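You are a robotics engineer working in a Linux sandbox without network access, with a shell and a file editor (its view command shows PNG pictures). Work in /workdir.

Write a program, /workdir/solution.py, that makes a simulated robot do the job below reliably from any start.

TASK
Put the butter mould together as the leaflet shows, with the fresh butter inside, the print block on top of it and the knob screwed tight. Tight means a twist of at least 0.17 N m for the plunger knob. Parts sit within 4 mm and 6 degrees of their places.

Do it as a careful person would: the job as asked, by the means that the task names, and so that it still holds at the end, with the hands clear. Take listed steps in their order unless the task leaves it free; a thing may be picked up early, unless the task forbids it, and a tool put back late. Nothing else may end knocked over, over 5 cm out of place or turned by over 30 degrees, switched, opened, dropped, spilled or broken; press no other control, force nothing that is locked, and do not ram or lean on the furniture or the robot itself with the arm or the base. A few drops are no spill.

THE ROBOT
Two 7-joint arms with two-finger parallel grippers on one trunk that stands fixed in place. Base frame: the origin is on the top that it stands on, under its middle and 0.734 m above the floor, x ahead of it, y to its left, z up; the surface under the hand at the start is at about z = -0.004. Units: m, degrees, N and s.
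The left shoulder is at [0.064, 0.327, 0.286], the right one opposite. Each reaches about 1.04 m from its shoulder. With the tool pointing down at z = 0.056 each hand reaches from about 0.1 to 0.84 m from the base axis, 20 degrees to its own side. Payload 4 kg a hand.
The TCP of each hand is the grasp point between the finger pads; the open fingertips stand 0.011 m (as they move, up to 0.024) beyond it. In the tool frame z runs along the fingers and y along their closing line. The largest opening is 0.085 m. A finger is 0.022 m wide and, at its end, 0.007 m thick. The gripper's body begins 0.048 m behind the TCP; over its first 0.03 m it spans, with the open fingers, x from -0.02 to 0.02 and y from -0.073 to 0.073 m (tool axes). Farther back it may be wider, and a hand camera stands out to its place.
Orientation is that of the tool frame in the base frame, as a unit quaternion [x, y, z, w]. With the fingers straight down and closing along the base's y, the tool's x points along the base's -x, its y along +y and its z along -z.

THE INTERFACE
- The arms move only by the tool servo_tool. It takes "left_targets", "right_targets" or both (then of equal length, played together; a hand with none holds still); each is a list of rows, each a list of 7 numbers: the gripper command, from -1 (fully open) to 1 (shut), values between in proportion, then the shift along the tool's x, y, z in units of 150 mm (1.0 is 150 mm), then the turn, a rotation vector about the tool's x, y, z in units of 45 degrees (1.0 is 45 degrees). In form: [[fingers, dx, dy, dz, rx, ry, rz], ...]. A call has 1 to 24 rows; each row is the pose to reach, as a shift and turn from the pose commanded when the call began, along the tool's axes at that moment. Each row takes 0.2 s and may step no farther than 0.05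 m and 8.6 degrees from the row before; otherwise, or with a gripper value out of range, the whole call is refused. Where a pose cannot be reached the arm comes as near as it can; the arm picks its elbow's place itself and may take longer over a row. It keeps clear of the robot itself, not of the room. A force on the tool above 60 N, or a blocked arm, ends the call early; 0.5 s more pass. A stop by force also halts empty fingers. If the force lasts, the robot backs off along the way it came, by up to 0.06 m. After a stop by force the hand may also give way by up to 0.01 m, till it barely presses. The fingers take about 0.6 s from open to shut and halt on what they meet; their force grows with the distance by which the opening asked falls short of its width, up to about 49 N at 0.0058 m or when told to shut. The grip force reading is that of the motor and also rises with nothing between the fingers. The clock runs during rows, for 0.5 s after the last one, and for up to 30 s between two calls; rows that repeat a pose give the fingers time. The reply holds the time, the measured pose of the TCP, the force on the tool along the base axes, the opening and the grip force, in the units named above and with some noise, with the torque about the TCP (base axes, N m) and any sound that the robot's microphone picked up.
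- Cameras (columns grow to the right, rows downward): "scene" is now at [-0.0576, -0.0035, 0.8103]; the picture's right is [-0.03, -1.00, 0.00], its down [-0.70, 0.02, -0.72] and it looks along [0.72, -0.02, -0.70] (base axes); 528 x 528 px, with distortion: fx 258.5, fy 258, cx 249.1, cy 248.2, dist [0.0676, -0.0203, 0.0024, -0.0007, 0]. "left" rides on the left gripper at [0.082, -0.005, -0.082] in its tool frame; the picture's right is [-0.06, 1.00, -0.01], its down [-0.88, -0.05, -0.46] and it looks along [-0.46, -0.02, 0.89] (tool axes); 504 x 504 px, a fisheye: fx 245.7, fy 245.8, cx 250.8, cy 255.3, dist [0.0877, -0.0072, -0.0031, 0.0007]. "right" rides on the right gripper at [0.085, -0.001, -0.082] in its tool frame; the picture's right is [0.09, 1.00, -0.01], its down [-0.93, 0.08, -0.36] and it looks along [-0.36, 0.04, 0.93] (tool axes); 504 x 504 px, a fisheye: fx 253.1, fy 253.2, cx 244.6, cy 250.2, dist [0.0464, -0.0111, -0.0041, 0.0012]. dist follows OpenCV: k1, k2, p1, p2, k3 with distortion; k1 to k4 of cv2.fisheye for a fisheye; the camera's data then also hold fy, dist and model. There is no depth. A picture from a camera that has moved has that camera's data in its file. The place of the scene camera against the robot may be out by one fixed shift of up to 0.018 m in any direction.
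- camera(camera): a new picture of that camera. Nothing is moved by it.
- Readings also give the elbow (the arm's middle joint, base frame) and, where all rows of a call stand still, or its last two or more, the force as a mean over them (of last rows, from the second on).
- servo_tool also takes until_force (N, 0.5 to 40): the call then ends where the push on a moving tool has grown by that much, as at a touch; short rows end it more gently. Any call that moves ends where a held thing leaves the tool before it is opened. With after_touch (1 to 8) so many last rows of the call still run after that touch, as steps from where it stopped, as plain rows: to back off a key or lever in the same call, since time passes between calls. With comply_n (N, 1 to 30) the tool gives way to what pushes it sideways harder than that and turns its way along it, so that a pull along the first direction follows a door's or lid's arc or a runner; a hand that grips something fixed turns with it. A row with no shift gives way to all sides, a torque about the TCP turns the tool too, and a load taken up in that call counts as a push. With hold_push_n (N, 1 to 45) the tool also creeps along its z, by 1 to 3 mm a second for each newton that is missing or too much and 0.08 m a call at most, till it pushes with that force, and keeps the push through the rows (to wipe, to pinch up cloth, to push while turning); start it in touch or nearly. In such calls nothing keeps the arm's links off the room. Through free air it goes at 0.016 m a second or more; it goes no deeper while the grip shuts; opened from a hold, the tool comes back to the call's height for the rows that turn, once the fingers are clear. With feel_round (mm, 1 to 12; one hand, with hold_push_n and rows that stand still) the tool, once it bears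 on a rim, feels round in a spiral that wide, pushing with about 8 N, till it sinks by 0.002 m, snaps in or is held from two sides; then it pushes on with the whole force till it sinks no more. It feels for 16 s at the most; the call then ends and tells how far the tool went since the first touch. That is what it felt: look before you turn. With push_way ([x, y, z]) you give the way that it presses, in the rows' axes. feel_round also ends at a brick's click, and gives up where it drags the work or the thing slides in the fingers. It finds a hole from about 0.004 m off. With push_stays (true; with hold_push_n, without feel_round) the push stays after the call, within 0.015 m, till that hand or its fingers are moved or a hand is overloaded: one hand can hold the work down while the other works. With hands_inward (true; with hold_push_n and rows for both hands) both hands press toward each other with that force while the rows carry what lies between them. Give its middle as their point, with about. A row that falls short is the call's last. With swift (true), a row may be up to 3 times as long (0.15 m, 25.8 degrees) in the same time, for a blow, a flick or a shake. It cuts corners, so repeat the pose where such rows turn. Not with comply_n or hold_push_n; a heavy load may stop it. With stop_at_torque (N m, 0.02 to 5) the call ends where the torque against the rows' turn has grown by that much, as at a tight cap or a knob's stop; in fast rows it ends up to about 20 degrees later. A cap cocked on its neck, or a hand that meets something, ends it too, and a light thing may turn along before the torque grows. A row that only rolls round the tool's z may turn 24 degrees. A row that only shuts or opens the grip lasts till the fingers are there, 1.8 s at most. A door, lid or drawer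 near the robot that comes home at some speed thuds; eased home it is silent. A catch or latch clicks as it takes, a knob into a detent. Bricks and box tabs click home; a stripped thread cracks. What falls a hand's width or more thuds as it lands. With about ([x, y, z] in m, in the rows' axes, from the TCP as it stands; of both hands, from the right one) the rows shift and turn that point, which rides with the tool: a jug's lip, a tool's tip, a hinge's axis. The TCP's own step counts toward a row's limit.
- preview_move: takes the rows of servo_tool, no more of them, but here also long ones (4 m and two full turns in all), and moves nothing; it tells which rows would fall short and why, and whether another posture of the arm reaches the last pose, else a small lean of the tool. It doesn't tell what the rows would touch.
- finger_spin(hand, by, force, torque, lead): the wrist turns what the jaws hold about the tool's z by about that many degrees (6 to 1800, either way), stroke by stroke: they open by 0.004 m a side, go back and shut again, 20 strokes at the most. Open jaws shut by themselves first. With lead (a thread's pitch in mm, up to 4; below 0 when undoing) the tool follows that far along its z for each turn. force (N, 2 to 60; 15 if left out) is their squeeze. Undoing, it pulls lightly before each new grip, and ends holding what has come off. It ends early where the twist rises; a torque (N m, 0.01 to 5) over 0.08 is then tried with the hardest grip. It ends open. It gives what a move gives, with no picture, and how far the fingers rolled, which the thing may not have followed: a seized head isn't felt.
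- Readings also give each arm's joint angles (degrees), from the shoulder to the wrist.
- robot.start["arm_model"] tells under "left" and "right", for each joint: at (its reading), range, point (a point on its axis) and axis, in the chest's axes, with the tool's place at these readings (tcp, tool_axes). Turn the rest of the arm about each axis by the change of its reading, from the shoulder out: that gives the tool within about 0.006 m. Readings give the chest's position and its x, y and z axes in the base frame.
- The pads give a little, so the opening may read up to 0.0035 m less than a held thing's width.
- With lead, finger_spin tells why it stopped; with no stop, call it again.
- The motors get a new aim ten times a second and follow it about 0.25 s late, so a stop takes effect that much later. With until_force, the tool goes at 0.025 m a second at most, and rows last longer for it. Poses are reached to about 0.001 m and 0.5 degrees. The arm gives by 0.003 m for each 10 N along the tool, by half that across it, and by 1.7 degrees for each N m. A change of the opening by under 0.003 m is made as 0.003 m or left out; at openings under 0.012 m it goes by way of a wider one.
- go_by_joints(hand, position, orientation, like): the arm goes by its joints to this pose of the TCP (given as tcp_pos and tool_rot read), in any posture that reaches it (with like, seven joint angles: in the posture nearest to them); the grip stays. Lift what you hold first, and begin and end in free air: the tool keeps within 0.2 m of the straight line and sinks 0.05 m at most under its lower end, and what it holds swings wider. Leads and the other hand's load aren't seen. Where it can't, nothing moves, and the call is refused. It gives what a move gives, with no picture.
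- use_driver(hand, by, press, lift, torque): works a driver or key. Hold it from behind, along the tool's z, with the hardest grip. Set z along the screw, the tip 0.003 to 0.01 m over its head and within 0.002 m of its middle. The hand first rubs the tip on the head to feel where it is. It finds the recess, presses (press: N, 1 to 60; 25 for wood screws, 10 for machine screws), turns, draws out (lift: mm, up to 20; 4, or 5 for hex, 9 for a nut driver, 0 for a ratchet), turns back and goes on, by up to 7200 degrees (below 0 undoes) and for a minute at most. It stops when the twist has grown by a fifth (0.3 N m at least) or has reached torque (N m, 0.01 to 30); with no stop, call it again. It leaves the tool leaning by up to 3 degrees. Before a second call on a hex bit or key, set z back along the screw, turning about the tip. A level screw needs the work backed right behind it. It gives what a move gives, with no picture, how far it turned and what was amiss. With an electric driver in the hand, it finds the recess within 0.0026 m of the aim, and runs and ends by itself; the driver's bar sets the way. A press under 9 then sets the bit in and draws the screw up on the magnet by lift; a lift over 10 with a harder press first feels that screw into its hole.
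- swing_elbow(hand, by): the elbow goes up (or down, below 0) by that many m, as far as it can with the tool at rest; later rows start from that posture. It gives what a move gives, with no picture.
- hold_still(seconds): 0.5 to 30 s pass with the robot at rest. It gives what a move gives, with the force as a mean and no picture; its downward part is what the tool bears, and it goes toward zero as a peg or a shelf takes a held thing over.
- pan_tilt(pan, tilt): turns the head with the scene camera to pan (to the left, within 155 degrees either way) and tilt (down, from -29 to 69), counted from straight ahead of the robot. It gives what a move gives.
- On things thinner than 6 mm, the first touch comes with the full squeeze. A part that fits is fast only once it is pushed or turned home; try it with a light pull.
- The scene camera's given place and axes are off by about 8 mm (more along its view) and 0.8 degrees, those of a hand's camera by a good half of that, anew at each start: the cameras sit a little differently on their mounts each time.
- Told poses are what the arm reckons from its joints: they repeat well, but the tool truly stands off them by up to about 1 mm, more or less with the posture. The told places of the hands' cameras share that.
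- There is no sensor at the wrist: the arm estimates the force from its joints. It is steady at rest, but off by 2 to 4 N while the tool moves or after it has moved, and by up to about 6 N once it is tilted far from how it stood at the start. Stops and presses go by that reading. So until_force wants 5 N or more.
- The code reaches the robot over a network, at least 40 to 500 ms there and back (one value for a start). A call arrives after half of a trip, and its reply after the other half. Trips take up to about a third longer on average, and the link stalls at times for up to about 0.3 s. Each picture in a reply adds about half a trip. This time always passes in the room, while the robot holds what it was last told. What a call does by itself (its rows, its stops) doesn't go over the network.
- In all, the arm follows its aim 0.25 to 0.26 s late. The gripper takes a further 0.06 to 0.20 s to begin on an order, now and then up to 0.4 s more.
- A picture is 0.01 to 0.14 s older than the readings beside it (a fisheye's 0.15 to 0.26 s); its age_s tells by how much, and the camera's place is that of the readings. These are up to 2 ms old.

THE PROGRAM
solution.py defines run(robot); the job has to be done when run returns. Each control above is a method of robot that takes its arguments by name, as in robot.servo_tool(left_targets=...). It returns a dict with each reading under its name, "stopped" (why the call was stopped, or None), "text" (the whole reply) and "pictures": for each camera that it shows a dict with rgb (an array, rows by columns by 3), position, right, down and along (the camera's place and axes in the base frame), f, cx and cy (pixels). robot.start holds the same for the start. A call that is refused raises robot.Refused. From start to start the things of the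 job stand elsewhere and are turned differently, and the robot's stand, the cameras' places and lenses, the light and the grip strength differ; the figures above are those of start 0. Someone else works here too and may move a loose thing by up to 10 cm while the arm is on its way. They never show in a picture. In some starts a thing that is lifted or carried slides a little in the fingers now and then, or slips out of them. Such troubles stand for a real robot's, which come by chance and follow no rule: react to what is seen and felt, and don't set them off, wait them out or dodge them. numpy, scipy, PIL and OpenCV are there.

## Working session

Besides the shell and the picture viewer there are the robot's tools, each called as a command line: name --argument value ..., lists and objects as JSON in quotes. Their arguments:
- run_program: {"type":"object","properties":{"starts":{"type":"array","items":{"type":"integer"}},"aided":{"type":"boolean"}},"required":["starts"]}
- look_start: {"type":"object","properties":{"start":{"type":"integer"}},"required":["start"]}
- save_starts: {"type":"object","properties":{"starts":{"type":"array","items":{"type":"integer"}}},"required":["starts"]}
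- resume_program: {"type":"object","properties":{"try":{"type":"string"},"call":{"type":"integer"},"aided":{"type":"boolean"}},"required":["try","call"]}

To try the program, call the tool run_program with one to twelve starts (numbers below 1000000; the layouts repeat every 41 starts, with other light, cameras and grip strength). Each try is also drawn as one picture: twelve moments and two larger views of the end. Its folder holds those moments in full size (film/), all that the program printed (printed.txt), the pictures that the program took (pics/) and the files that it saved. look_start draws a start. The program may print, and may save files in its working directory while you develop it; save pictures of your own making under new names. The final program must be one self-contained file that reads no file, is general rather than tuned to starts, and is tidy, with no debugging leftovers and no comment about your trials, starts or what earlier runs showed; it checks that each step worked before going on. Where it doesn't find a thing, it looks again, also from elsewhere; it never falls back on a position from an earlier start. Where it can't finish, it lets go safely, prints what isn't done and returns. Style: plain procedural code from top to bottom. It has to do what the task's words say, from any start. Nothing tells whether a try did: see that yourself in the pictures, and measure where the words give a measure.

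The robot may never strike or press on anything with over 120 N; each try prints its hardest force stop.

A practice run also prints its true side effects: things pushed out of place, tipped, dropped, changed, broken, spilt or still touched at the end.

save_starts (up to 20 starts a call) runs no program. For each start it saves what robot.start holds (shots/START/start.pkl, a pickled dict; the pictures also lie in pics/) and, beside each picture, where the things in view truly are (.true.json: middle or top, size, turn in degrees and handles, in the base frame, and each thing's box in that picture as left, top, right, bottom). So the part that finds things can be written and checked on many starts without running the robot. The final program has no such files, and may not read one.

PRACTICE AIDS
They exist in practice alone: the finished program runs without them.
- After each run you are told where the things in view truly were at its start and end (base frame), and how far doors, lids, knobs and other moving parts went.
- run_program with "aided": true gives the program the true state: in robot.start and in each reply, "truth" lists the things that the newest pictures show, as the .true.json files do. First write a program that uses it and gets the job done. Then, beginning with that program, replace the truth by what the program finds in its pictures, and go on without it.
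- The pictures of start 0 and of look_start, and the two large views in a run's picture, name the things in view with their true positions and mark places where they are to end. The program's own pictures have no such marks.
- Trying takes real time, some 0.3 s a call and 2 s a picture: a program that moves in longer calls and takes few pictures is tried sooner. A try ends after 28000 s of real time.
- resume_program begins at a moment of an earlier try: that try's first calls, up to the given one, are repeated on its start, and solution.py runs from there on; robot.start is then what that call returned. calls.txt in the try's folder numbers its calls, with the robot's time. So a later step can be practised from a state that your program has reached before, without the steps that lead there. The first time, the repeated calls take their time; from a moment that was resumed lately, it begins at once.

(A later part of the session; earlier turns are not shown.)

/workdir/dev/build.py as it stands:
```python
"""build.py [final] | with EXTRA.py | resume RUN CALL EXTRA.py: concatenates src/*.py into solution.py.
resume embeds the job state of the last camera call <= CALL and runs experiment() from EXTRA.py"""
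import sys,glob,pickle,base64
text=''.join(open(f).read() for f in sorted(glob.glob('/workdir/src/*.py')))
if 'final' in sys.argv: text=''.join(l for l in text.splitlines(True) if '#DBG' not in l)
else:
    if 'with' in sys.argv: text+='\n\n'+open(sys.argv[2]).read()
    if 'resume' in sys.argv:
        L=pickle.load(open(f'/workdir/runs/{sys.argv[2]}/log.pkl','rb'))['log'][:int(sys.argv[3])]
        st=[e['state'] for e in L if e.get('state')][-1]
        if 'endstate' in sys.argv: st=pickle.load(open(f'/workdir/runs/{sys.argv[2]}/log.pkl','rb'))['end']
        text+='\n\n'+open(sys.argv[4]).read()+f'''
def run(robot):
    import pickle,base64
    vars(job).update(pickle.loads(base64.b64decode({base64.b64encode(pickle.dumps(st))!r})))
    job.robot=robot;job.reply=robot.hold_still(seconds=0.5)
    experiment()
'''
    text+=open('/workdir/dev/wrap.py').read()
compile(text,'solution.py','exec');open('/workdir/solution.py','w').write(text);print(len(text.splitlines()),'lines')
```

```bash
cd /workdir && cat src/f_job.py
```

```text
# ---------------------------------------------------------------- the mould

# The leaflet's steps: the kind of part, and its x, y, z (mm) and yaw on the base.
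SEATS = [("side", 0, -33, 18, 0), ("side", 0, 33, 18, 180), ("end", -55, 0, 30, 90), ("end", 55, 0, 30, 90),
         ("yoke", -75, 0, 61, 90), ("yoke", 75, 0, 61, 90), ("butter", 0, 0, 30, 0),
         ("print block", 0, 0, 70, 0), ("knob", 0, 0, 98, 0)]
# In mm: how far above its seat a part begins to go in, and how far above it the fingers may let go.
WAY_IN = {"side": 12, "end": 54, "yoke": 23, "butter": 54, "print block": 14, "knob": 12}
LET_GO = {"side": 4, "end": 10, "yoke": 6, "butter": 35, "print block": 6, "knob": 10.5}
# From attempt to attempt: a part's shift on the base in mm, or the knob's tip in degrees.
NUDGES = (0, 0), (0, 0), (0.8, 0.8), (-0.8, -0.8), (0.8, -0.8), (-0.8, 0.8)
KNOB_TIPS = 0, 4, -4, 0, 8, -8
THREAD_LENGTH, THREAD_PITCH = 8.5, 1.25
TIGHT = 0.35
MOST_SETBACKS = 10


def seated(*kinds):
    return [part for part in job.loose if part.seat and (not kinds or part.kind in kinds)]


def open_seats():
    return [seat for seat in SEATS if seat not in [part.seat for part in job.loose]]


def seat_pose(seat):
    """Where a part belongs; the ends and yokes follow the sides, which have some play, and the knob its stud."""
    kind, x, y, z, yaw = seat
    if kind == "knob" and seated("print block"):
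        return seated("print block")[0].pose @ shift(z=size("print block")[2])
    frame, skew = job.base.pose, 0
    if kind in ("end", "yoke") and len(seated("side")) == 2:
        far, near = (moved(inv(frame) @ side.pose, size("side")[2] * Z)
                     for side in sorted(seated("side"), key=lambda side: side.seat))
        frame, skew = frame @ shift(*(far + near)[:2] / 2), heading(near - far) - 90
    return frame @ shift(*scaled(kind, (x, y, z))) @ turn(Z, yaw + skew)


def nearest_turn(part, seat):
    """Of the poses in which a part fits its seat, the one turned least from its own."""
    home = seat_pose(seat)
    yaw = heading((inv(home) @ part.pose)[:, 0])
    return home @ turn(Z, {"side": 0, "knob": yaw}.get(part.kind, 180 * round(yaw / 180)))


def sits(part, seat):
    """Whether a part is in its seat; the knob may still stand up on the thread."""
    ideal = new_part(part.kind, nearest_turn(part, seat))
    off = middle(part) - middle(ideal)
    dbg("sits", seat, mm(off), delta(ideal.pose, part.pose))  #DBG
    height, angle = (0.012, 8) if part.kind == "knob" else (0.002, 4.5)
    return norm(off[:2]) < 0.0033 and -0.006 < off[2] < height and angle_between(ideal.pose, part.pose) < angle


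def track_mould(views):
    """Measures the base anew, also if it was moved, and with it a held part and those that guide it in."""
    before, belief = job.base.pose, spread((3, 3, 0.05), (0.01, 0.01, 2))
    if not track(views, job.base, belief, 0.6):
        steps = np.arange(-0.12, 0.121, 0.005)
        grid = [before @ shift(x, y) for x, y in product(steps, steps)]
        guesses = [best_pose(views, job.base, [pose @ turn(Z, yaw) for pose in grid]) for yaw in range(-45, 46, 3)]
        if not track(views, job.base, belief, 0.4, guesses):
            raise RuntimeError("the mould is not where it was")
    for part in seated():
        part.pose = job.base.pose @ inv(before) @ part.pose
    guides = seated("side", "print block")
    parts, beliefs = [job.base, *guides], [belief] + [spread((0.5, 0.5, 0.01), (0.05, 0.05, 0.3))] * len(guides)
    if job.held:
        parts, beliefs = parts + [job.held.part], beliefs + [spread(1, (0.1, 1, 0.3), tool(job.held.hand))]
    was = parts[-1].pose  #DBG
    fit(views, parts, beliefs, (2, 2, 2))
    dbg("guides", [delta(nearest_turn(p, p.seat), p.pose) for p in guides], "last", delta(was, parts[-1].pose))  #DBG


# ---------------------------------------------------------------- choosing a grip

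# In mm: how far the fingertips go over a part.
GRIP_DEPTH = {"side": 24, "end": 22, "yoke": 10.5, "butter": 15, "print block": 12.5, "knob": 23}


def grip_frames(kind):
    """Turns of a part's frame that put y along a line to close the jaws on, and z toward the hand."""
    lines = [turn(Z, yaw) for yaw in range(0, 180, 15)] if kind == "knob" else [np.eye(4), turn(Z, 90), turn(X, 90)]
    return [line @ turn(Y, face) @ turn(Z, flip) for line in lines for face in (0, 90, 180, 270) for flip in (0, 180)]


def grips(kind):
    """The ways to hold a part, each with the tool's pose in the part's frame.

    For more reach the hand may come at a yoke askew; the jaws then tip it into line.
    """
    for core, frame in product(cores(kind), grip_frames(kind)):
        length, width, height = norm(frame[:3, :3].T * np.ptp(core, axis=1), axis=1)
        if width > 0.07:
            continue
        can_place = frame[2, 2] > 0.9 and abs(width - size(kind)[1]) < 0.001
        offsets = (0,) if kind == "knob" else (0, 0.1, -0.1, 0.2, -0.2, 0.3, -0.3)
        leans = [(tilt, 0) for tilt in range(-48, 49, 12)] + [(0, 8), (0, -8), (0, 15), (0, -15)] * (kind == "yoke")
        for offset, share, (tilt, askew) in product(offsets, (1, 0.7), leans):
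            depth = share * min(scaled(kind, GRIP_DEPTH[kind]), height - 0.002)
            corner = 0.008 * np.cos(np.radians(tilt)) + 0.011 * abs(np.sin(np.radians(tilt)))
            pads = shift(*core.mean(1)) @ frame @ shift(offset * length, 0, height / 2 - depth + corner)
            pose, approach = (pads @ turn(Y, 180 + tilt) @ turn(X, roll) @ shift(z=0.008 - finger_reach(width))
                              for roll in (0, askew))
            cost = abs(offset) * (40 if kind == "butter" else 10) + 6 * (1 - share) + abs(tilt) / 20 + abs(askew) / 6
            yield SimpleNamespace(pose=pose, approach=approach, width=width, can_place=can_place, cost=cost)


def reach_cost(hand, pose):
    """How awkward it is for a hand to come down to a pose from the carrying height; infinite if it can't."""
    angles = posture(hand, pose, backed(pose, 0.04), above(hand, pose)) if lean(-pose[:3, 2]) < 55 else None
    if angles is None:
        return np.inf
    across = max(0, -pose[1, 3] * np.sign(SHOULDER[hand][1]))
    return lean(-pose[:3, 2]) / 20 + abs(angles[2]) / 30 + (angles[6] / 200) ** 2 + 4 * across


def ways_to_take(parts, choice, toward):
    """The ways to pick up one of the parts with one of the grips, easiest first."""
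    ways = []
    for grip, part, hand in product(choice, parts, HANDS):
        pose = part.pose @ grip.approach
        cost = grip.cost + reach_cost(hand, pose) + 2 * norm(middle(part) - toward)
        for used, tried in job.failed_grips:
            cost += 0.7 * (hand == used) + 1.6 * (norm((pose - tried)[:, 3]) < 0.007) * (1 + (norm(pose - tried) < 0.1))
        if cost < np.inf:
            ways += [SimpleNamespace(cost=cost + extra, part=part, hand=hand, grip=grip, gape=grip.width + play)
                     for extra, play in ((0, min(0.024, WIDE_OPEN - grip.width)), (0.8, 0.008))]
    for way in sorted(ways, key=lambda way: way.cost):
        part, shut = way.part, hand_boxes(way.grip.width + 0.002)
        pose = part.pose @ way.grip.approach
        if (is_clear(part.pose @ way.grip.pose, shut, [part], 0) and is_clear(pose, shut, others(part), 0.001)
                and all(is_clear(backed(pose, up), hand_boxes(way.gape), others(part), 0.0015) for up in (0, 0.03))):
            yield way


def pose_at_seat(hand, part, grip_pose, width, seat):
    """The easiest pose of the tool with a part, held that way, in its seat. None if the hand doesn't fit there."""
    yaws = range(0, 360, {"side": 360, "knob": 30}.get(part.kind, 180))
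    homes = [seat_pose(seat) @ turn(Z, yaw) @ grip_pose for yaw in yaws]
    for home in sorted(homes, key=lambda home: reach_cost(hand, home)):
        highest = shift(z=scaled(part.kind, LET_GO[part.kind])) @ home
        if reach_cost(hand, home) < np.inf and can_open(highest, width, part):
            return home
    return None


def can_open(pose, width, part):
    return all(is_clear(pose, hand_boxes(width + play), others(part), 0.0005) for play in (0, 0.008))


# ---------------------------------------------------------------- taking and placing

def close_on(hand, part, grip):
    """Eases the jaws shut to a little under a part's width: some 20 N on wood, 2.5 N on the soft butter."""
    squeezes, least, rows = (0.0026, 0.004), 10, 1
    if part.kind == "butter":
        squeezes, least, rows = np.arange(0.0018, 0.0037, 0.0003), 2.55 if job.setbacks else 2.25, 20
    for squeeze in squeezes:
        set_fingers(hand, grip.width - squeeze + 0.006)
        set_fingers(hand, grip.width - squeeze, rows)
        force = job.reply[f"{hand}_finger_force"]
        dbg("grip", part.kind, mm(grip.width), mm(opening(hand)), force)  #DBG
        if force > least:
            break
    if not (force > least and -0.0055 < opening(hand) - grip.width < 0.003):
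        raise RuntimeError(f"the fingers missed the {part.kind}")
    off = inv(part.pose @ grip.approach) @ tool(hand)
    part.pose = tool(hand) @ inv(grip.pose @ twist([off[0, 3], 0, off[2, 3], 0, rotation_vector(off)[1], 0]))
    job.held = SimpleNamespace(hand=hand, part=part, width=grip.width)


def let_go(hand):
    """Opens the jaws a little, draws the hand clear of what they held, and opens them wide."""
    if job.held and job.held.hand == hand:
        job.held = None
    set_fingers(hand, min(opening(hand) + 0.009, WIDE_OPEN))
    if job.held:
        move(hand, job.aimed[hand] @ shift(z=-0.07), 0.01)
    elif tool(hand)[2, 3] < CARRY_HEIGHT - 0.01:
        move(hand, backed(job.aimed[hand], 0.04), 0.01)
    set_fingers(hand, WIDE_OPEN)


def track_held(views):
    """Measures how the held part lies between the pads, where it may have slid and turned."""
    hand, part = job.held.hand, job.held.part
    pads = tool(hand) @ shift(z=finger_reach(job.held.width) - 0.008)
    for slide, tip, least in ((0.012, 20, 0.7), (0.024, 40, 0.4)):
        slides = [pads @ shift(x, 0, z) for x, z in product(np.arange(-slide, slide + 0.001, 0.002), repeat=2)]
        turns = [turn(Y, pitch) @ inv(pads) @ part.pose for pitch in np.arange(-tip, tip + 1, 2.5)]
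        guesses = [best_pose(views, part, slides @ turned) for turned in turns]
        if track(views, part, spread((2, 1, 2), (0.1, 3, 0.2), pads), least, guesses):
            return
    raise RuntimeError(f"the {part.kind} is not in the fingers as it was")


def pick(way):
    hand, part, grip = way.hand, way.part, way.grip
    dbg("pick", part.kind, hand, "cost %.2f" % way.cost, mm(middle(part)), delta(np.eye(4), grip.approach), way.gape)  #DBG
    job.doubted = [part]
    job.failed_grips.append((hand, part.pose @ grip.approach))
    travel(hand, above(hand, part.pose @ grip.approach), part.pose @ grip.approach)
    for height in (0.04, 0.03):
        if not track(look(hand), part, RESTING, max(0.5 - 0.04 * job.setbacks, 0.35)):
            raise RuntimeError(f"the {part.kind} is not where it was")
        job.asked[hand] = WIDE_OPEN if height > 0.03 else way.gape
        move(hand, backed(part.pose @ grip.approach, height))
    if not move(hand, part.pose @ grip.approach, 0.004, until_force=8):
        raise RuntimeError(f"the fingers met something on their way to the {part.kind}")
    close_on(hand, part, grip)
    job.failed_grips.clear()
    move(hand, shift(z=0.02) @ job.aimed[hand], 0.007)
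    rise(hand)


def aim(seat):
    """Looks at the held part and the mould with both hands; gives the tool's pose with that part in its seat."""
    views = look(*HANDS)
    track_held(views)
    track_mould(views)
    return nearest_turn(job.held.part, seat) @ inv(job.held.part.pose) @ tool(job.held.hand)


def rub(hand, centre, radius):
    """Moves the hand once round a small level circle, so that a part which bears on a rim slips off it."""
    follow(hand, [shift(*radius * turn(Z, yaw)[:3, 0]) @ centre for yaw in range(0, 400, 20)] + [centre])


def nudged(home, attempt):
    """The tool's pose, varied for a further attempt: shifted a little, or with the knob tipped about its head."""
    hand, part = job.held.hand, job.held.part
    if part.kind == "knob":
        head = moved(inv(tool(hand)) @ part.pose, cores("knob")[0].mean(1))
        return home @ about(head, turn(Y, KNOB_TIPS[attempt]))
    return shift(*job.base.pose[:3, :2] @ NUDGES[attempt] / 1000) @ home


def lower_in(seat, home):
    """Lowers the held part into its seat as far as the fingers fit. False if it sticks before that."""
    hand, part, width = job.held.hand, job.held.part, job.held.width
    way_in, highest = scaled(part.kind, (WAY_IN[part.kind], LET_GO[part.kind]))
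    stop = scaled("knob", THREAD_LENGTH - 1.5) if part.kind == "knob" else -0.0005
    while not can_open(shift(z=stop) @ home, width, part):
        stop += 0.0005
        if stop > highest + 0.003:
            raise RuntimeError(f"the {part.kind} has slid so that the fingers are in the way")
    move(hand, shift(z=way_in + 0.003) @ home, 0.004)
    for radius in (0,) if part.kind == "butter" else (0, 0.0015, 0.0025):
        if radius:
            rub(hand, at_height(home, tool(hand)[2, 3] - 0.002), radius)
        move(hand, shift(z=stop) @ home, 0.002, until_force=8)
        short = part.pose[2, 3] - seat_pose(seat)[2, 3]
        dbg("lowered", part.kind, "stop", mm(stop), "short", mm(short), delta(nearest_turn(part, seat), part.pose))  #DBG
        if short < np.clip(highest + 0.0005, stop + 0.0012, stop + 0.003):
            return True
    return False


def catch_thread():
    """Rubs the knob round on the stud. True if it plainly sinks on, or if the print block follows a light pull."""
    hand, knob, block = job.held.hand, job.held.part, seated("print block")[0]
    on_thread = seat_pose(SEATS[-1])[2, 3] + scaled("knob", THREAD_LENGTH)
    centre = at_height(job.aimed[hand], on_thread - 0.0015 + (tool(hand) - knob.pose)[2, 3])
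    for radius in (0.0015, 0.003):
        rub(hand, centre, radius)
        dbg("rubbed", mm(knob.pose[2, 3] - on_thread))  #DBG
        if knob.pose[2, 3] < on_thread + 0.0003 and track(look(*HANDS), knob, spread(0.5, 0.5), 0.75):
            return True
    move(hand, shift(z=0.009) @ centre, 0.002)
    lifted = shift(z=knob.pose[2, 3] - on_thread) @ block.pose
    caught = best_pose(look(*HANDS), block, [block.pose, lifted]) is lifted
    dbg("pulled", caught)  #DBG
    if caught:
        move(hand, centre, 0.002, until_force=6)
    return caught


def place(seat):
    hand, part = job.held.hand, job.held.part
    home = pose_at_seat(hand, part, inv(part.pose) @ tool(hand), job.held.width, seat)
    if home is None:
        raise RuntimeError(f"the {part.kind} can't be put in as it is held")
    travel(hand, above(hand, home, max(CARRY_HEIGHT, tool(hand)[2, 3])), home)
    watch(OTHER[hand], seat_pose(seat)[:3, 3], [home])
    hover = shift(z=scaled(part.kind, WAY_IN[part.kind] + 8))
    move(hand, hover @ aim(seat), 0.02)
    if part.kind != "butter":
< truncated lines 289-298 >
...aled("knob", THREAD_LENGTH) * (part.kind == "knob")) @ nearest_turn(part, seat)
    views = look(*HANDS)
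    track_mould(views)
    if not (track(views, part, spread(1, 1), 0.5) and sits(part, seat)):
        seek(part)
        if not sits(part, seat):
            raise RuntimeError(f"the {part.kind} doesn't sit in its place")
    part.seat, job.doubted, job.setbacks = seat, [], 0
    rise(hand)


def free_spots(hand, part, grip_pose):
    """Poses of the tool that set a held part down on the board, on the face away from the hand; easiest first."""
    rest = inv(min(grip_frames(part.kind), key=lambda frame: frame[:, 2] @ grip_pose[:, 2]))
    half = np.abs(rest[:3, :3]) @ size(part.kind) / 2
    on_spot = shift(z=half[2]) @ rest @ shift(z=-size(part.kind)[2] / 2) @ grip_pose
    spots = []
    for x, y, yaw in product(np.arange(-0.33, 0.34, 0.03), np.arange(-0.12, 0.13, 0.02), range(0, 360, 90)):
        spot = job.board.pose @ shift(x, y) @ turn(Z, yaw)
        cost = reach_cost(hand, spot @ on_spot) + 5 * abs(norm(spot[:2, 3] - SHOULDER[hand][:2]) - 0.5)
        if cost < np.inf and (np.abs((x, y)) + np.abs(moved(turn(Z, yaw), half))[:2] < size("board")[:2] / 2).all():
            spots.append((cost, spot))
    for margin, (_, spot) in product((0.035, 0.02, 0.008), sorted(spots, key=lambda entry: entry[0])):
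        room = np.array([[(-side, side) for side in half[:2] + margin] + [(0.002, 2 * half[2])]])
        if is_clear(spot, room, others(part), 0):
            yield spot @ on_spot


def set_down():
    hand, part = job.held.hand, job.held.part
    spots = list(islice(free_spots(hand, part, inv(part.pose) @ tool(hand)), 40))
    if not spots:
        raise RuntimeError(f"there is no room to put the {part.kind} down")
    spot = next((spot for spot in spots if can_open(spot, job.held.width, part)), spots[0])
    job.doubted = [part]
    park(OTHER[hand])
    rise(hand)
    travel(hand, above(hand, spot), spot)
    move(hand, shift(z=0.03) @ spot, 0.02)
    move(hand, spot, 0.002, until_force=7)
    let_go(hand)
    rise(hand)


# ---------------------------------------------------------------- turning a fallen part over

def meeting_pose(grip_poses):
    """Where to hold a part in the air so that both hands reach their grips on it. None if there is no such pose."""
    left, right = (-grip_poses[hand][:3, 2] for hand in ("left", "right"))
    across, up = (left - right) / norm(left - right), (left + right) / norm(left + right)
    level = np.eye(4)
    level[:3, :3] = np.cross(across, up), across, up
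    level = level @ shift(*-sum(grip_poses.values())[:3, 3] / 2)
    for pitch, yaw, x in product((0, -30, 30), (0, 25, -25), (0.56, 0.48)):
        pose = shift(x, 0, 0.25) @ turn(Z, yaw) @ turn(Y, pitch) @ level
        if all(posture(hand, pose @ grip, pose @ grip @ shift(z=-0.08)) is not None
               and is_clear(pose @ grip, hand_boxes(WIDE_OPEN), [job.leaflet, *seated()], 0.04)
               for hand, grip in grip_poses.items()):
            return pose
    return None


def plan_handover(giver, part, held_at, width, seat):
    """The other hand's grip to take a part over and seat it, and the part's pose meanwhile. None if there is none."""
    taker, alone = OTHER[giver], [new_part(part.kind, np.eye(4))]
    choice = [grip for grip in grips(part.kind) if grip.can_place and angle_between(grip.pose, grip.approach) < 1
              and -0.75 < grip.pose[:, 2] @ held_at[:, 2] < 0.2]
    for grip in sorted(choice, key=lambda grip: grip.cost):
        if all(gap_between(held_at @ shift(z=-away), hand_boxes(width + play), grip.pose @ shift(z=-short),
                           hand_boxes(grip.width + gape)) > 0.004
               for play, away, gape, short in ((0, 0, 0.014, 0), (0.009, 0, 0, 0), (0, 0, 0.014, 0.025),
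                                               (0.009, 0.025, 0, 0))):
            pose = meeting_pose({giver: held_at, taker: grip.pose})
            if (pose is not None and is_clear(grip.pose, hand_boxes(grip.width + 0.002), alone, 0)
                    and pose_at_seat(taker, part, grip.pose, grip.width, seat) is not None):
                return grip, pose
    return None


def hand_over(seat):
    """Passes the held part to the other hand, which takes it by its top."""
    giver, taker, part = job.held.hand, OTHER[job.held.hand], job.held.part
    held_at = inv(part.pose) @ tool(giver)
    plan = plan_handover(giver, part, held_at, job.held.width, seat)
    if plan is None:
        raise RuntimeError(f"the {part.kind} can't be passed on as it is held")
    grip, pose = plan
    dbg("handover", part.kind, "cost %.2f" % grip.cost, delta(np.eye(4), grip.pose))  #DBG
    travel(giver, pose @ held_at, pose @ held_at @ shift(z=-0.08))
    travel(taker, pose @ grip.pose @ shift(z=-0.08), pose @ grip.pose)
    track_held(look(*HANDS))
    job.asked[taker] = grip.width + 0.014
    move(taker, part.pose @ grip.pose @ shift(z=-0.035), 0.01)
    track_held(look(*HANDS))
    if not move(taker, part.pose @ grip.pose, 0.004, until_force=8):
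        raise RuntimeError(f"the fingers met something on their way to the {part.kind}")
    close_on(taker, part, grip)
    let_go(giver)
    park(giver)


# ---------------------------------------------------------------- the leaflet's steps

def plan_push(part):
    """A hand, and the first and last pose of its shut fingers, to slide a part to where it can be taken. Or None."""
    lying, heights = part.pose, corners(part)[:, 2]
    yaws = [heading(axis) + turned for turned in (0, 180, 15, -15, 165, 195)
            for axis in lying.T[:3] if abs(axis[2]) < 0.7]
    gap = 0.012 + 0.4 * np.ptp(heights)
    for distance, yaw in product((0.04, 0.08, 0.12), yaws):
        frame = shift(*middle(part)[:2], heights.min() + 0.005) @ turn(Z, yaw)
        steps = [shift(*along * frame[:3, 0]) for along in np.arange(0, distance + gap, 0.01)]
        goal = shift(*distance * frame[:3, 0]) @ lying
        path = [shift(z=0.003) @ step @ lying for step in steps]
        if ((np.abs((inv(job.board.pose) @ goal)[:2, 3]) > size("board")[:2] / 2 - 0.02).any()
                or not all(is_clear(pose, solid(part.kind), others(part), -0.002) for pose in path)):
            continue
        rear = moved(inv(frame), corners(part))[:, 0].min()
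        firsts = [frame @ shift(rear - gap, aside, finger_reach(0)) @ turn(Z, spin) @ turn(Y, 180)
                  for aside, spin in product((0, 0.008, -0.008), (90, -90))]
        for first, hand in product(firsts, HANDS[::1 if lying[1, 3] < 0 else -1]):
            if (posture(hand, above(hand, first), first, steps[-1] @ first) is not None
                    and all(is_clear(step @ first, hand_boxes(0), others(part), 0.002) for step in steps)):
                part.pose = goal
                can_take = any(ways_to_take([part], grips(part.kind), middle(part)))
                part.pose = lying
                if can_take:
                    return hand, first, steps[-1] @ first
                break
    return None


def push(hand, first, last):
    park(OTHER[hand])
    travel(hand, above(hand, first), first, last)
    set_fingers(hand, 0)
    move(hand, shift(z=0.04) @ first)
    if move(hand, first, 0.004, until_force=8):
        move(hand, last, 0.004, until_force=8)
    let_go(hand)


def make_room(part):
    """Carries or slides a part that is hemmed in to a free spot, or else its nearest neighbour."""
    job.setbacks += 1
    near = [other for other in job.loose if not other.seat and norm(middle(other) - middle(part)) < 0.15]
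    for other in sorted(near, key=lambda other: norm(middle(other) - middle(part))):
        job.doubted = [other]
        for way in ways_to_take([other], grips(other.kind), middle(other)):
            park(OTHER[way.hand])
            pick(way)
            set_down()
            return
        plan = plan_push(other)
        if plan:
            dbg("push", other.kind, plan[0], mm(plan[1][:3, 3]), mm(plan[2][:3, 3]))  #DBG
            push(*plan)
            return
    job.doubted = [part]
    raise RuntimeError(f"no hand can take the {part.kind}")


def fill(seat):
    """Puts a part into a seat: directly, or by way of the other hand if it has fallen over."""
    kind, point = seat[0], seat_pose(seat)[:3, 3]
    parts = [part for part in job.loose if part.kind == kind and not part.seat]
    parts = [part for part in parts if lean(part.pose[:3, 2]) > 20] or parts
    for way in ways_to_take(parts, [grip for grip in grips(kind) if grip.can_place], point):
        home = pose_at_seat(way.hand, way.part, way.grip.pose, way.grip.width, seat)
        if home is not None:
            watch(OTHER[way.hand], point, [way.part.pose @ way.grip.approach, home])
            pick(way)
            place(seat)
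            return
    for way in islice(ways_to_take(parts, grips(kind), point), 100):
        if plan_handover(way.hand, way.part, way.grip.pose, way.grip.width, seat):
            park(OTHER[way.hand])
            pick(way)
            hand_over(seat)
            place(seat)
            return
    make_room(parts[0])


def hold_base():
    """Presses an end of the base down with the two spread fingertips of one hand; gives that hand."""
    for tilt, (hand, yaw) in product((40, 33), (("left", 0), ("right", 180), ("left", 180), ("right", 0))):
        tips = job.base.pose @ turn(Z, yaw) @ shift(*scaled("base", (95, 0, 37)))
        pose = tips @ turn(Y, 180 + tilt) @ turn(Z, 180) @ shift(z=-finger_reach(WIDE_OPEN))
        start = shift(z=0.03) @ pose @ shift(z=-0.06)
        if posture(hand, start, pose) is not None and clear_of_leaflet(start, 0.02):
            break
    else:
        raise RuntimeError("no hand can hold the mould's base")
    park(OTHER[hand])
    rise(hand)
    travel(hand, within_reach(hand, at_height(start, CARRY_HEIGHT)))
    travel(hand, start, pose)
    move(hand, shift(z=0.012) @ pose, 0.015)
    move(hand, pose, 0.004, until_force=8)
    follow(hand, [job.aimed[hand]] * 10, hold_push_n=30, push_way=(-pose[2, :3]).tolist(), push_stays=True)
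    return hand


def release_base(hand):
    move(hand, shift(z=0.015) @ tool(hand), 0.005)
    move(hand, job.aimed[hand] @ shift(z=-0.06), 0.015)


def over_knob(hand):
    """The tool's pose for gripping the screwed-down knob, with the wrist wound back for half a turn."""
    centred = job.base.pose @ shift(z=scaled("knob", SEATS[-1][3] + 17) + finger_reach(size("knob")[1]))
    poses = [centred @ turn(Z, yaw) @ turn(Y, 180) for yaw in range(0, 360, 10)]
    poses = [pose for pose in poses if reach_cost(hand, pose) < np.inf]
    if not poses:
        raise RuntimeError(f"the {hand} hand can't reach the knob")
    return min(poses, key=lambda pose: abs(posture(hand, pose)[6] * JOINT_SIGNS[hand][6] + 85))


def tighten():
    """Screws the knob down in half turns, centred on the mould anew for each, until a fresh grip turns it no more."""
    knob, stud = seated("knob")[0], moved(job.base.pose, scaled("knob", SEATS[-1][1:4]))
    width, pitch = size("knob")[1], scaled("knob", THREAD_PITCH)
    job.doubted = [knob]
    hand = OTHER[hold_base()]
    start = over_knob(hand)
    travel(hand, above(hand, start), start)
    height = knob.pose[2, 3] - stud[2]
    on_base, torque_stops = inv(job.base.pose) @ start, 0
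    for stroke in range(22):
        if stroke % 3 == 0:
            track_mould(look(*HANDS))
        job.asked[hand] = width + 0.014
        move(hand, shift(z=max(height, 0)) @ job.base.pose @ on_base, 0.008)
        free = call("finger_spin", hand=hand, by=170, lead=float(1000 * pitch), torque=TIGHT)
        torque_stops = torque_stops + 1 if "torque asked for" in str(job.reply["stopped"]) else 0
        if (torque_stops > 1 and job.reply["fingers rolled"] < 30) or not (free or torque_stops):
            break
        height -= pitch * job.reply["fingers rolled"] / 360
    let_go(hand)
    release_base(OTHER[hand])
    watch(OTHER[hand], stud, [start])
    knob.pose = nearest_turn(knob, SEATS[-1])
    views = look(*HANDS) + close_views(knob)
    track_mould(views)
    down = track(views, knob, spread(1.5, 0.5), 0.5) and knob.pose[2, 3] - stud[2] < 0.002
    if not (torque_stops > 1 and down):
        raise RuntimeError("the knob is not tight yet")
    job.tight, job.doubted = True, []
    for part in seated("side", "yoke", "print block"):
        if track(views, part, spread(1, 0.5), 0.75, [nearest_turn(part, part.seat)]) and not sits(part, part.seat):
            part.seat = None


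# ---------------------------------------------------------------- the job

def stand_clear():
    """Puts down what is still held and lifts both hands clear of the work."""
    for hand in HANDS:
        if not (job.held and job.held.hand == hand):
            if job.asked[hand] < WIDE_OPEN:
                let_go(hand)
            rise(hand)
    if job.held:
        set_down()


def settle_doubts():
    """Looks for the parts whose place is in doubt, and notes whether they sit in a seat."""
    while job.doubted or missing():
        part = (job.doubted or missing()).pop()
        part.seat = None
        seek(part)
        part.seat = next((seat for seat in open_seats() if seat[0] == part.kind and sits(part, seat)), None)


def withdraw():
    """Leaves the work with empty hands; what can't be put in a free spot is lowered where it is."""
    for attempt in range(3):
        try:
            if job.held and attempt:
                move(job.held.hand, at_height(job.aimed[job.held.hand], 0), until_force=8)
                let_go(job.held.hand)
            stand_clear()
            for hand in HANDS:
                park(hand)
            return
        except (RuntimeError, job.robot.Refused) as trouble:
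            print(f"Setback: {trouble}.")


def run(robot):
    job.robot, job.reply, job.asked = robot, robot.start, dict.fromkeys(HANDS, WIDE_OPEN)
    job.aimed = {hand: tool(hand) for hand in HANDS}
    job.held, job.doubted, job.failed_grips = None, [], []
    job.surveyed, job.tight, job.setbacks = False, False, 0
    job.board, job.leaflet, job.base = new_part("board"), new_part("leaflet"), new_part("base")
    job.loose = [new_part(seat[0]) for seat in SEATS]
    job.parts = [job.board, job.leaflet, job.base, *job.loose]

    while not job.tight and job.setbacks < MOST_SETBACKS:
        try:
            if not job.surveyed:
                survey()
            stand_clear()
            settle_doubts()
            if open_seats():
                fill(open_seats()[0])
            else:
                tighten()
        except (RuntimeError, job.robot.Refused) as trouble:
            dbg("TROUBLE", trouble)  #DBG
            print(f"Setback: {trouble}.")
            job.setbacks += 1
    withdraw()

    undone = [f"{seat[0]} not in its place" for seat in open_seats()] + ([] if job.tight else ["knob not tight"])
    print("Not done: " + ", ".join(undone) + "." if undone else "The mould is together and the knob is tight.")
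```

```bash
cd /workdir; ls shots | wc -l
```

```text
40
```

```bash
cd /workdir && python3 dev/build.py final && wc -l solution.py && awk 'length>120' solution.py | wc -l; grep -n -i -E "dbg|truth|open\(|pickle|aided" solution.py; python3 -m pyflakes solution.py 2>&1 | head; sed -n 1,140p solution.py
```

```text
1836 lines
1836 solution.py
0
1372:        if reach_cost(hand, home) < np.inf and can_open(highest, width, part):
1377:def can_open(pose, width, part):
1471:    while not can_open(shift(z=stop) @ home, width, part):
1555:    spot = next((spot for spot in spots if can_open(spot, job.held.width, part)), spots[0])
python3.13: No module named pyflakes
"""Puts the butter mould together: sides, ends, yokes, butter, print block, knob.

Every part is found and measured by fitting its edges to the hand cameras' pictures.
Poses are 4 x 4 matrices in the base frame; lengths are in metres, shapes in millimetres.
"""
from contextlib import suppress
from functools import lru_cache
from itertools import islice, product
from types import SimpleNamespace

import cv2
import numpy as np
from numpy.linalg import inv, norm
from scipy.ndimage import uniform_filter
from scipy.spatial.transform import Rotation

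HANDS = ("right", "left")
OTHER = {"right": "left", "left": "right"}
X, Y, Z = np.eye(3)

job = SimpleNamespace()


# ---------------------------------------------------------------- poses

def shift(x=0.0, y=0.0, z=0.0):
    pose = np.eye(4)
    pose[:3, 3] = x, y, z
    return pose


def twist(step):
    """The pose for a shift and a rotation vector."""
    pose = shift(*step[:3])
    pose[:3, :3] = cv2.Rodrigues(np.array(step[3:6], float))[0]
    return pose


def turn(axis, degrees):
    return twist([0, 0, 0, *(np.radians(degrees) * axis)])


def about(point, motion):
    """The same motion, made about a point instead of the origin."""
    return shift(*point) @ motion @ shift(*-point)


def moved(pose, points):
    return np.asarray(points) @ pose[:3, :3].T + pose[:3, 3]


def rotation_vector(pose):
    return Rotation.from_matrix(pose[:3, :3]).as_rotvec()


def angle_between(a, b):
    return np.degrees(norm(rotation_vector(inv(a) @ b)))


def heading(vector):
    return np.degrees(np.arctan2(vector[1], vector[0]))


def lean(vector):
    """Degrees between a unit vector and straight up."""
    return np.degrees(np.arccos(np.clip(vector[2], -1, 1)))


# ---------------------------------------------------------------- shapes
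# A part's origin is under its middle as it stands; x is its length and y its thickness.

def mirrored(axis, *boxes):
    twins = [list(box) for box in boxes]
    for twin in twins:
        twin[2 * axis:2 * axis + 2] = -twin[2 * axis + 1], -twin[2 * axis]
    return [*boxes, *twins]


def lathed(*rings):
    angles = np.linspace(0, 2 * np.pi, 32, endpoint=False)
    return np.array([(r * np.cos(a), r * np.sin(a), z) for r, z in rings for a in angles])


def rounded_block(half, radius):
    ways = np.array([way for way in product((0, 0.5, 1), repeat=3) if max(way) == 1])
    corner = np.subtract(half, radius) + radius * ways / norm(ways, axis=1)[:, None]
    return np.vstack([corner * signs for signs in product((-1, 1), repeat=3)]) + half[2] * Z


SHARP = {
    "board": [[-435, 435, -170, 170, -12, 0]],
    "leaflet": [[-210, 210, 0, 3, 0, 297]],
    "base": [[-110, 110, -65, 65, 0, 18], [-90.8, 90.8, -27, 27, 18, 30],
             *mirrored(1, [-90.8, 90.8, 39, 65, 18, 30]), *mirrored(0, [90.8, 110, -65, 65, 18, 30])],
    "side": [[-49.8, 49.8, -5.5, 5.5, 1.8, 66], [-88, 88, -3.5, 3.5, 0, 1.8],
             *mirrored(0, [49.8, 60.3, -5.5, 5.5, 1.8, 12], [49.8, 60.3, -5.5, 1.5, 12, 66],
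                       [60.3, 67.3, -5.5, 5.5, 1.8, 66], [67.3, 82.7, -5.5, 5.5, 1.8, 58],
                       [82.7, 90, -5.5, 5.5, 1.8, 66])],
    "end": [[-31, 31, -4.5, 4.5, 2.1, 54], [-29, 29, -2.5, 2.5, 0, 2.1]],
    "yoke": [[-39.4, 39.4, -7, 7, 15, 30], *mirrored(0, [39.4, 52.8, -7, 7, 1.6, 30])],
    "print block": [[-49.4, 49.4, -26.5, 26.5, 2.2, 28]],
}
ROUND = {
    "butter": [rounded_block((48, 25.5, 20), 3.5)],
    "knob": [lathed((17, 20.3), (17, 31.8), (14, 34.7), (6, 36.8)), lathed((11, 0), (11, 24))],
}
UNSEEN = {
    "board": mirrored(0, [218, 318, 87, 113, 0, 12], [186, 211, -23, 13, 0, 12]),
    "leaflet": [[-210, 210, 3, 60, 0, 290]],
    "print block": [[-3.5, 3.5, -3.5, 3.5, 28, 40]],
    "butter": [[-46, 46, -22.4, 22.4, 1.7, 38.2]],
    "knob": [[-11.8, 11.8, -11.8, 11.8, 20.5, 32], [-15.5, 15.5, -6, 6, 20.5, 32],
             [-6, 6, -15.5, 15.5, 20.5, 32], [-7.5, 7.5, -7.5, 7.5, 0.2, 35]],
}
# The blocks of a part that the jaws may take.
CORES = {
    "side": [[-90, 90, -5.5, 5.5, 0, 66]],
    "end": [[-31, 31, -4.5, 4.5, 0, 54]],
    "yoke": [[-52.8, 52.8, -7, 7, 15, 30]],
    "butter": [[-48, 48, -25.5, 25.5, 0, 40]],
    "print block": [[-49.4, 49.4, -26.5, 26.5, 0, 28]],
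    "knob": [[-17, 17, -17, 17, 17, 37], [-11, 11, -11, 11, -5, 17]],
}


def scaled(kind, millimetres):
    return np.array(millimetres, float) * (0.001 if kind == "leaflet" else 0.001 * job.scale)


def solid(kind):
    """Boxes (box, axis, low or high) that fill a part."""
    return scaled(kind, SHARP.get(kind, []) + UNSEEN.get(kind, [])).reshape(-1, 3, 2)


@lru_cache(None)
def nominal_corners(kind):
    if kind in ROUND:
        return np.vstack(ROUND[kind])
    return np.array([corner for box in SHARP[kind] for corner in product(*np.reshape(box, (3, 2)))])
```

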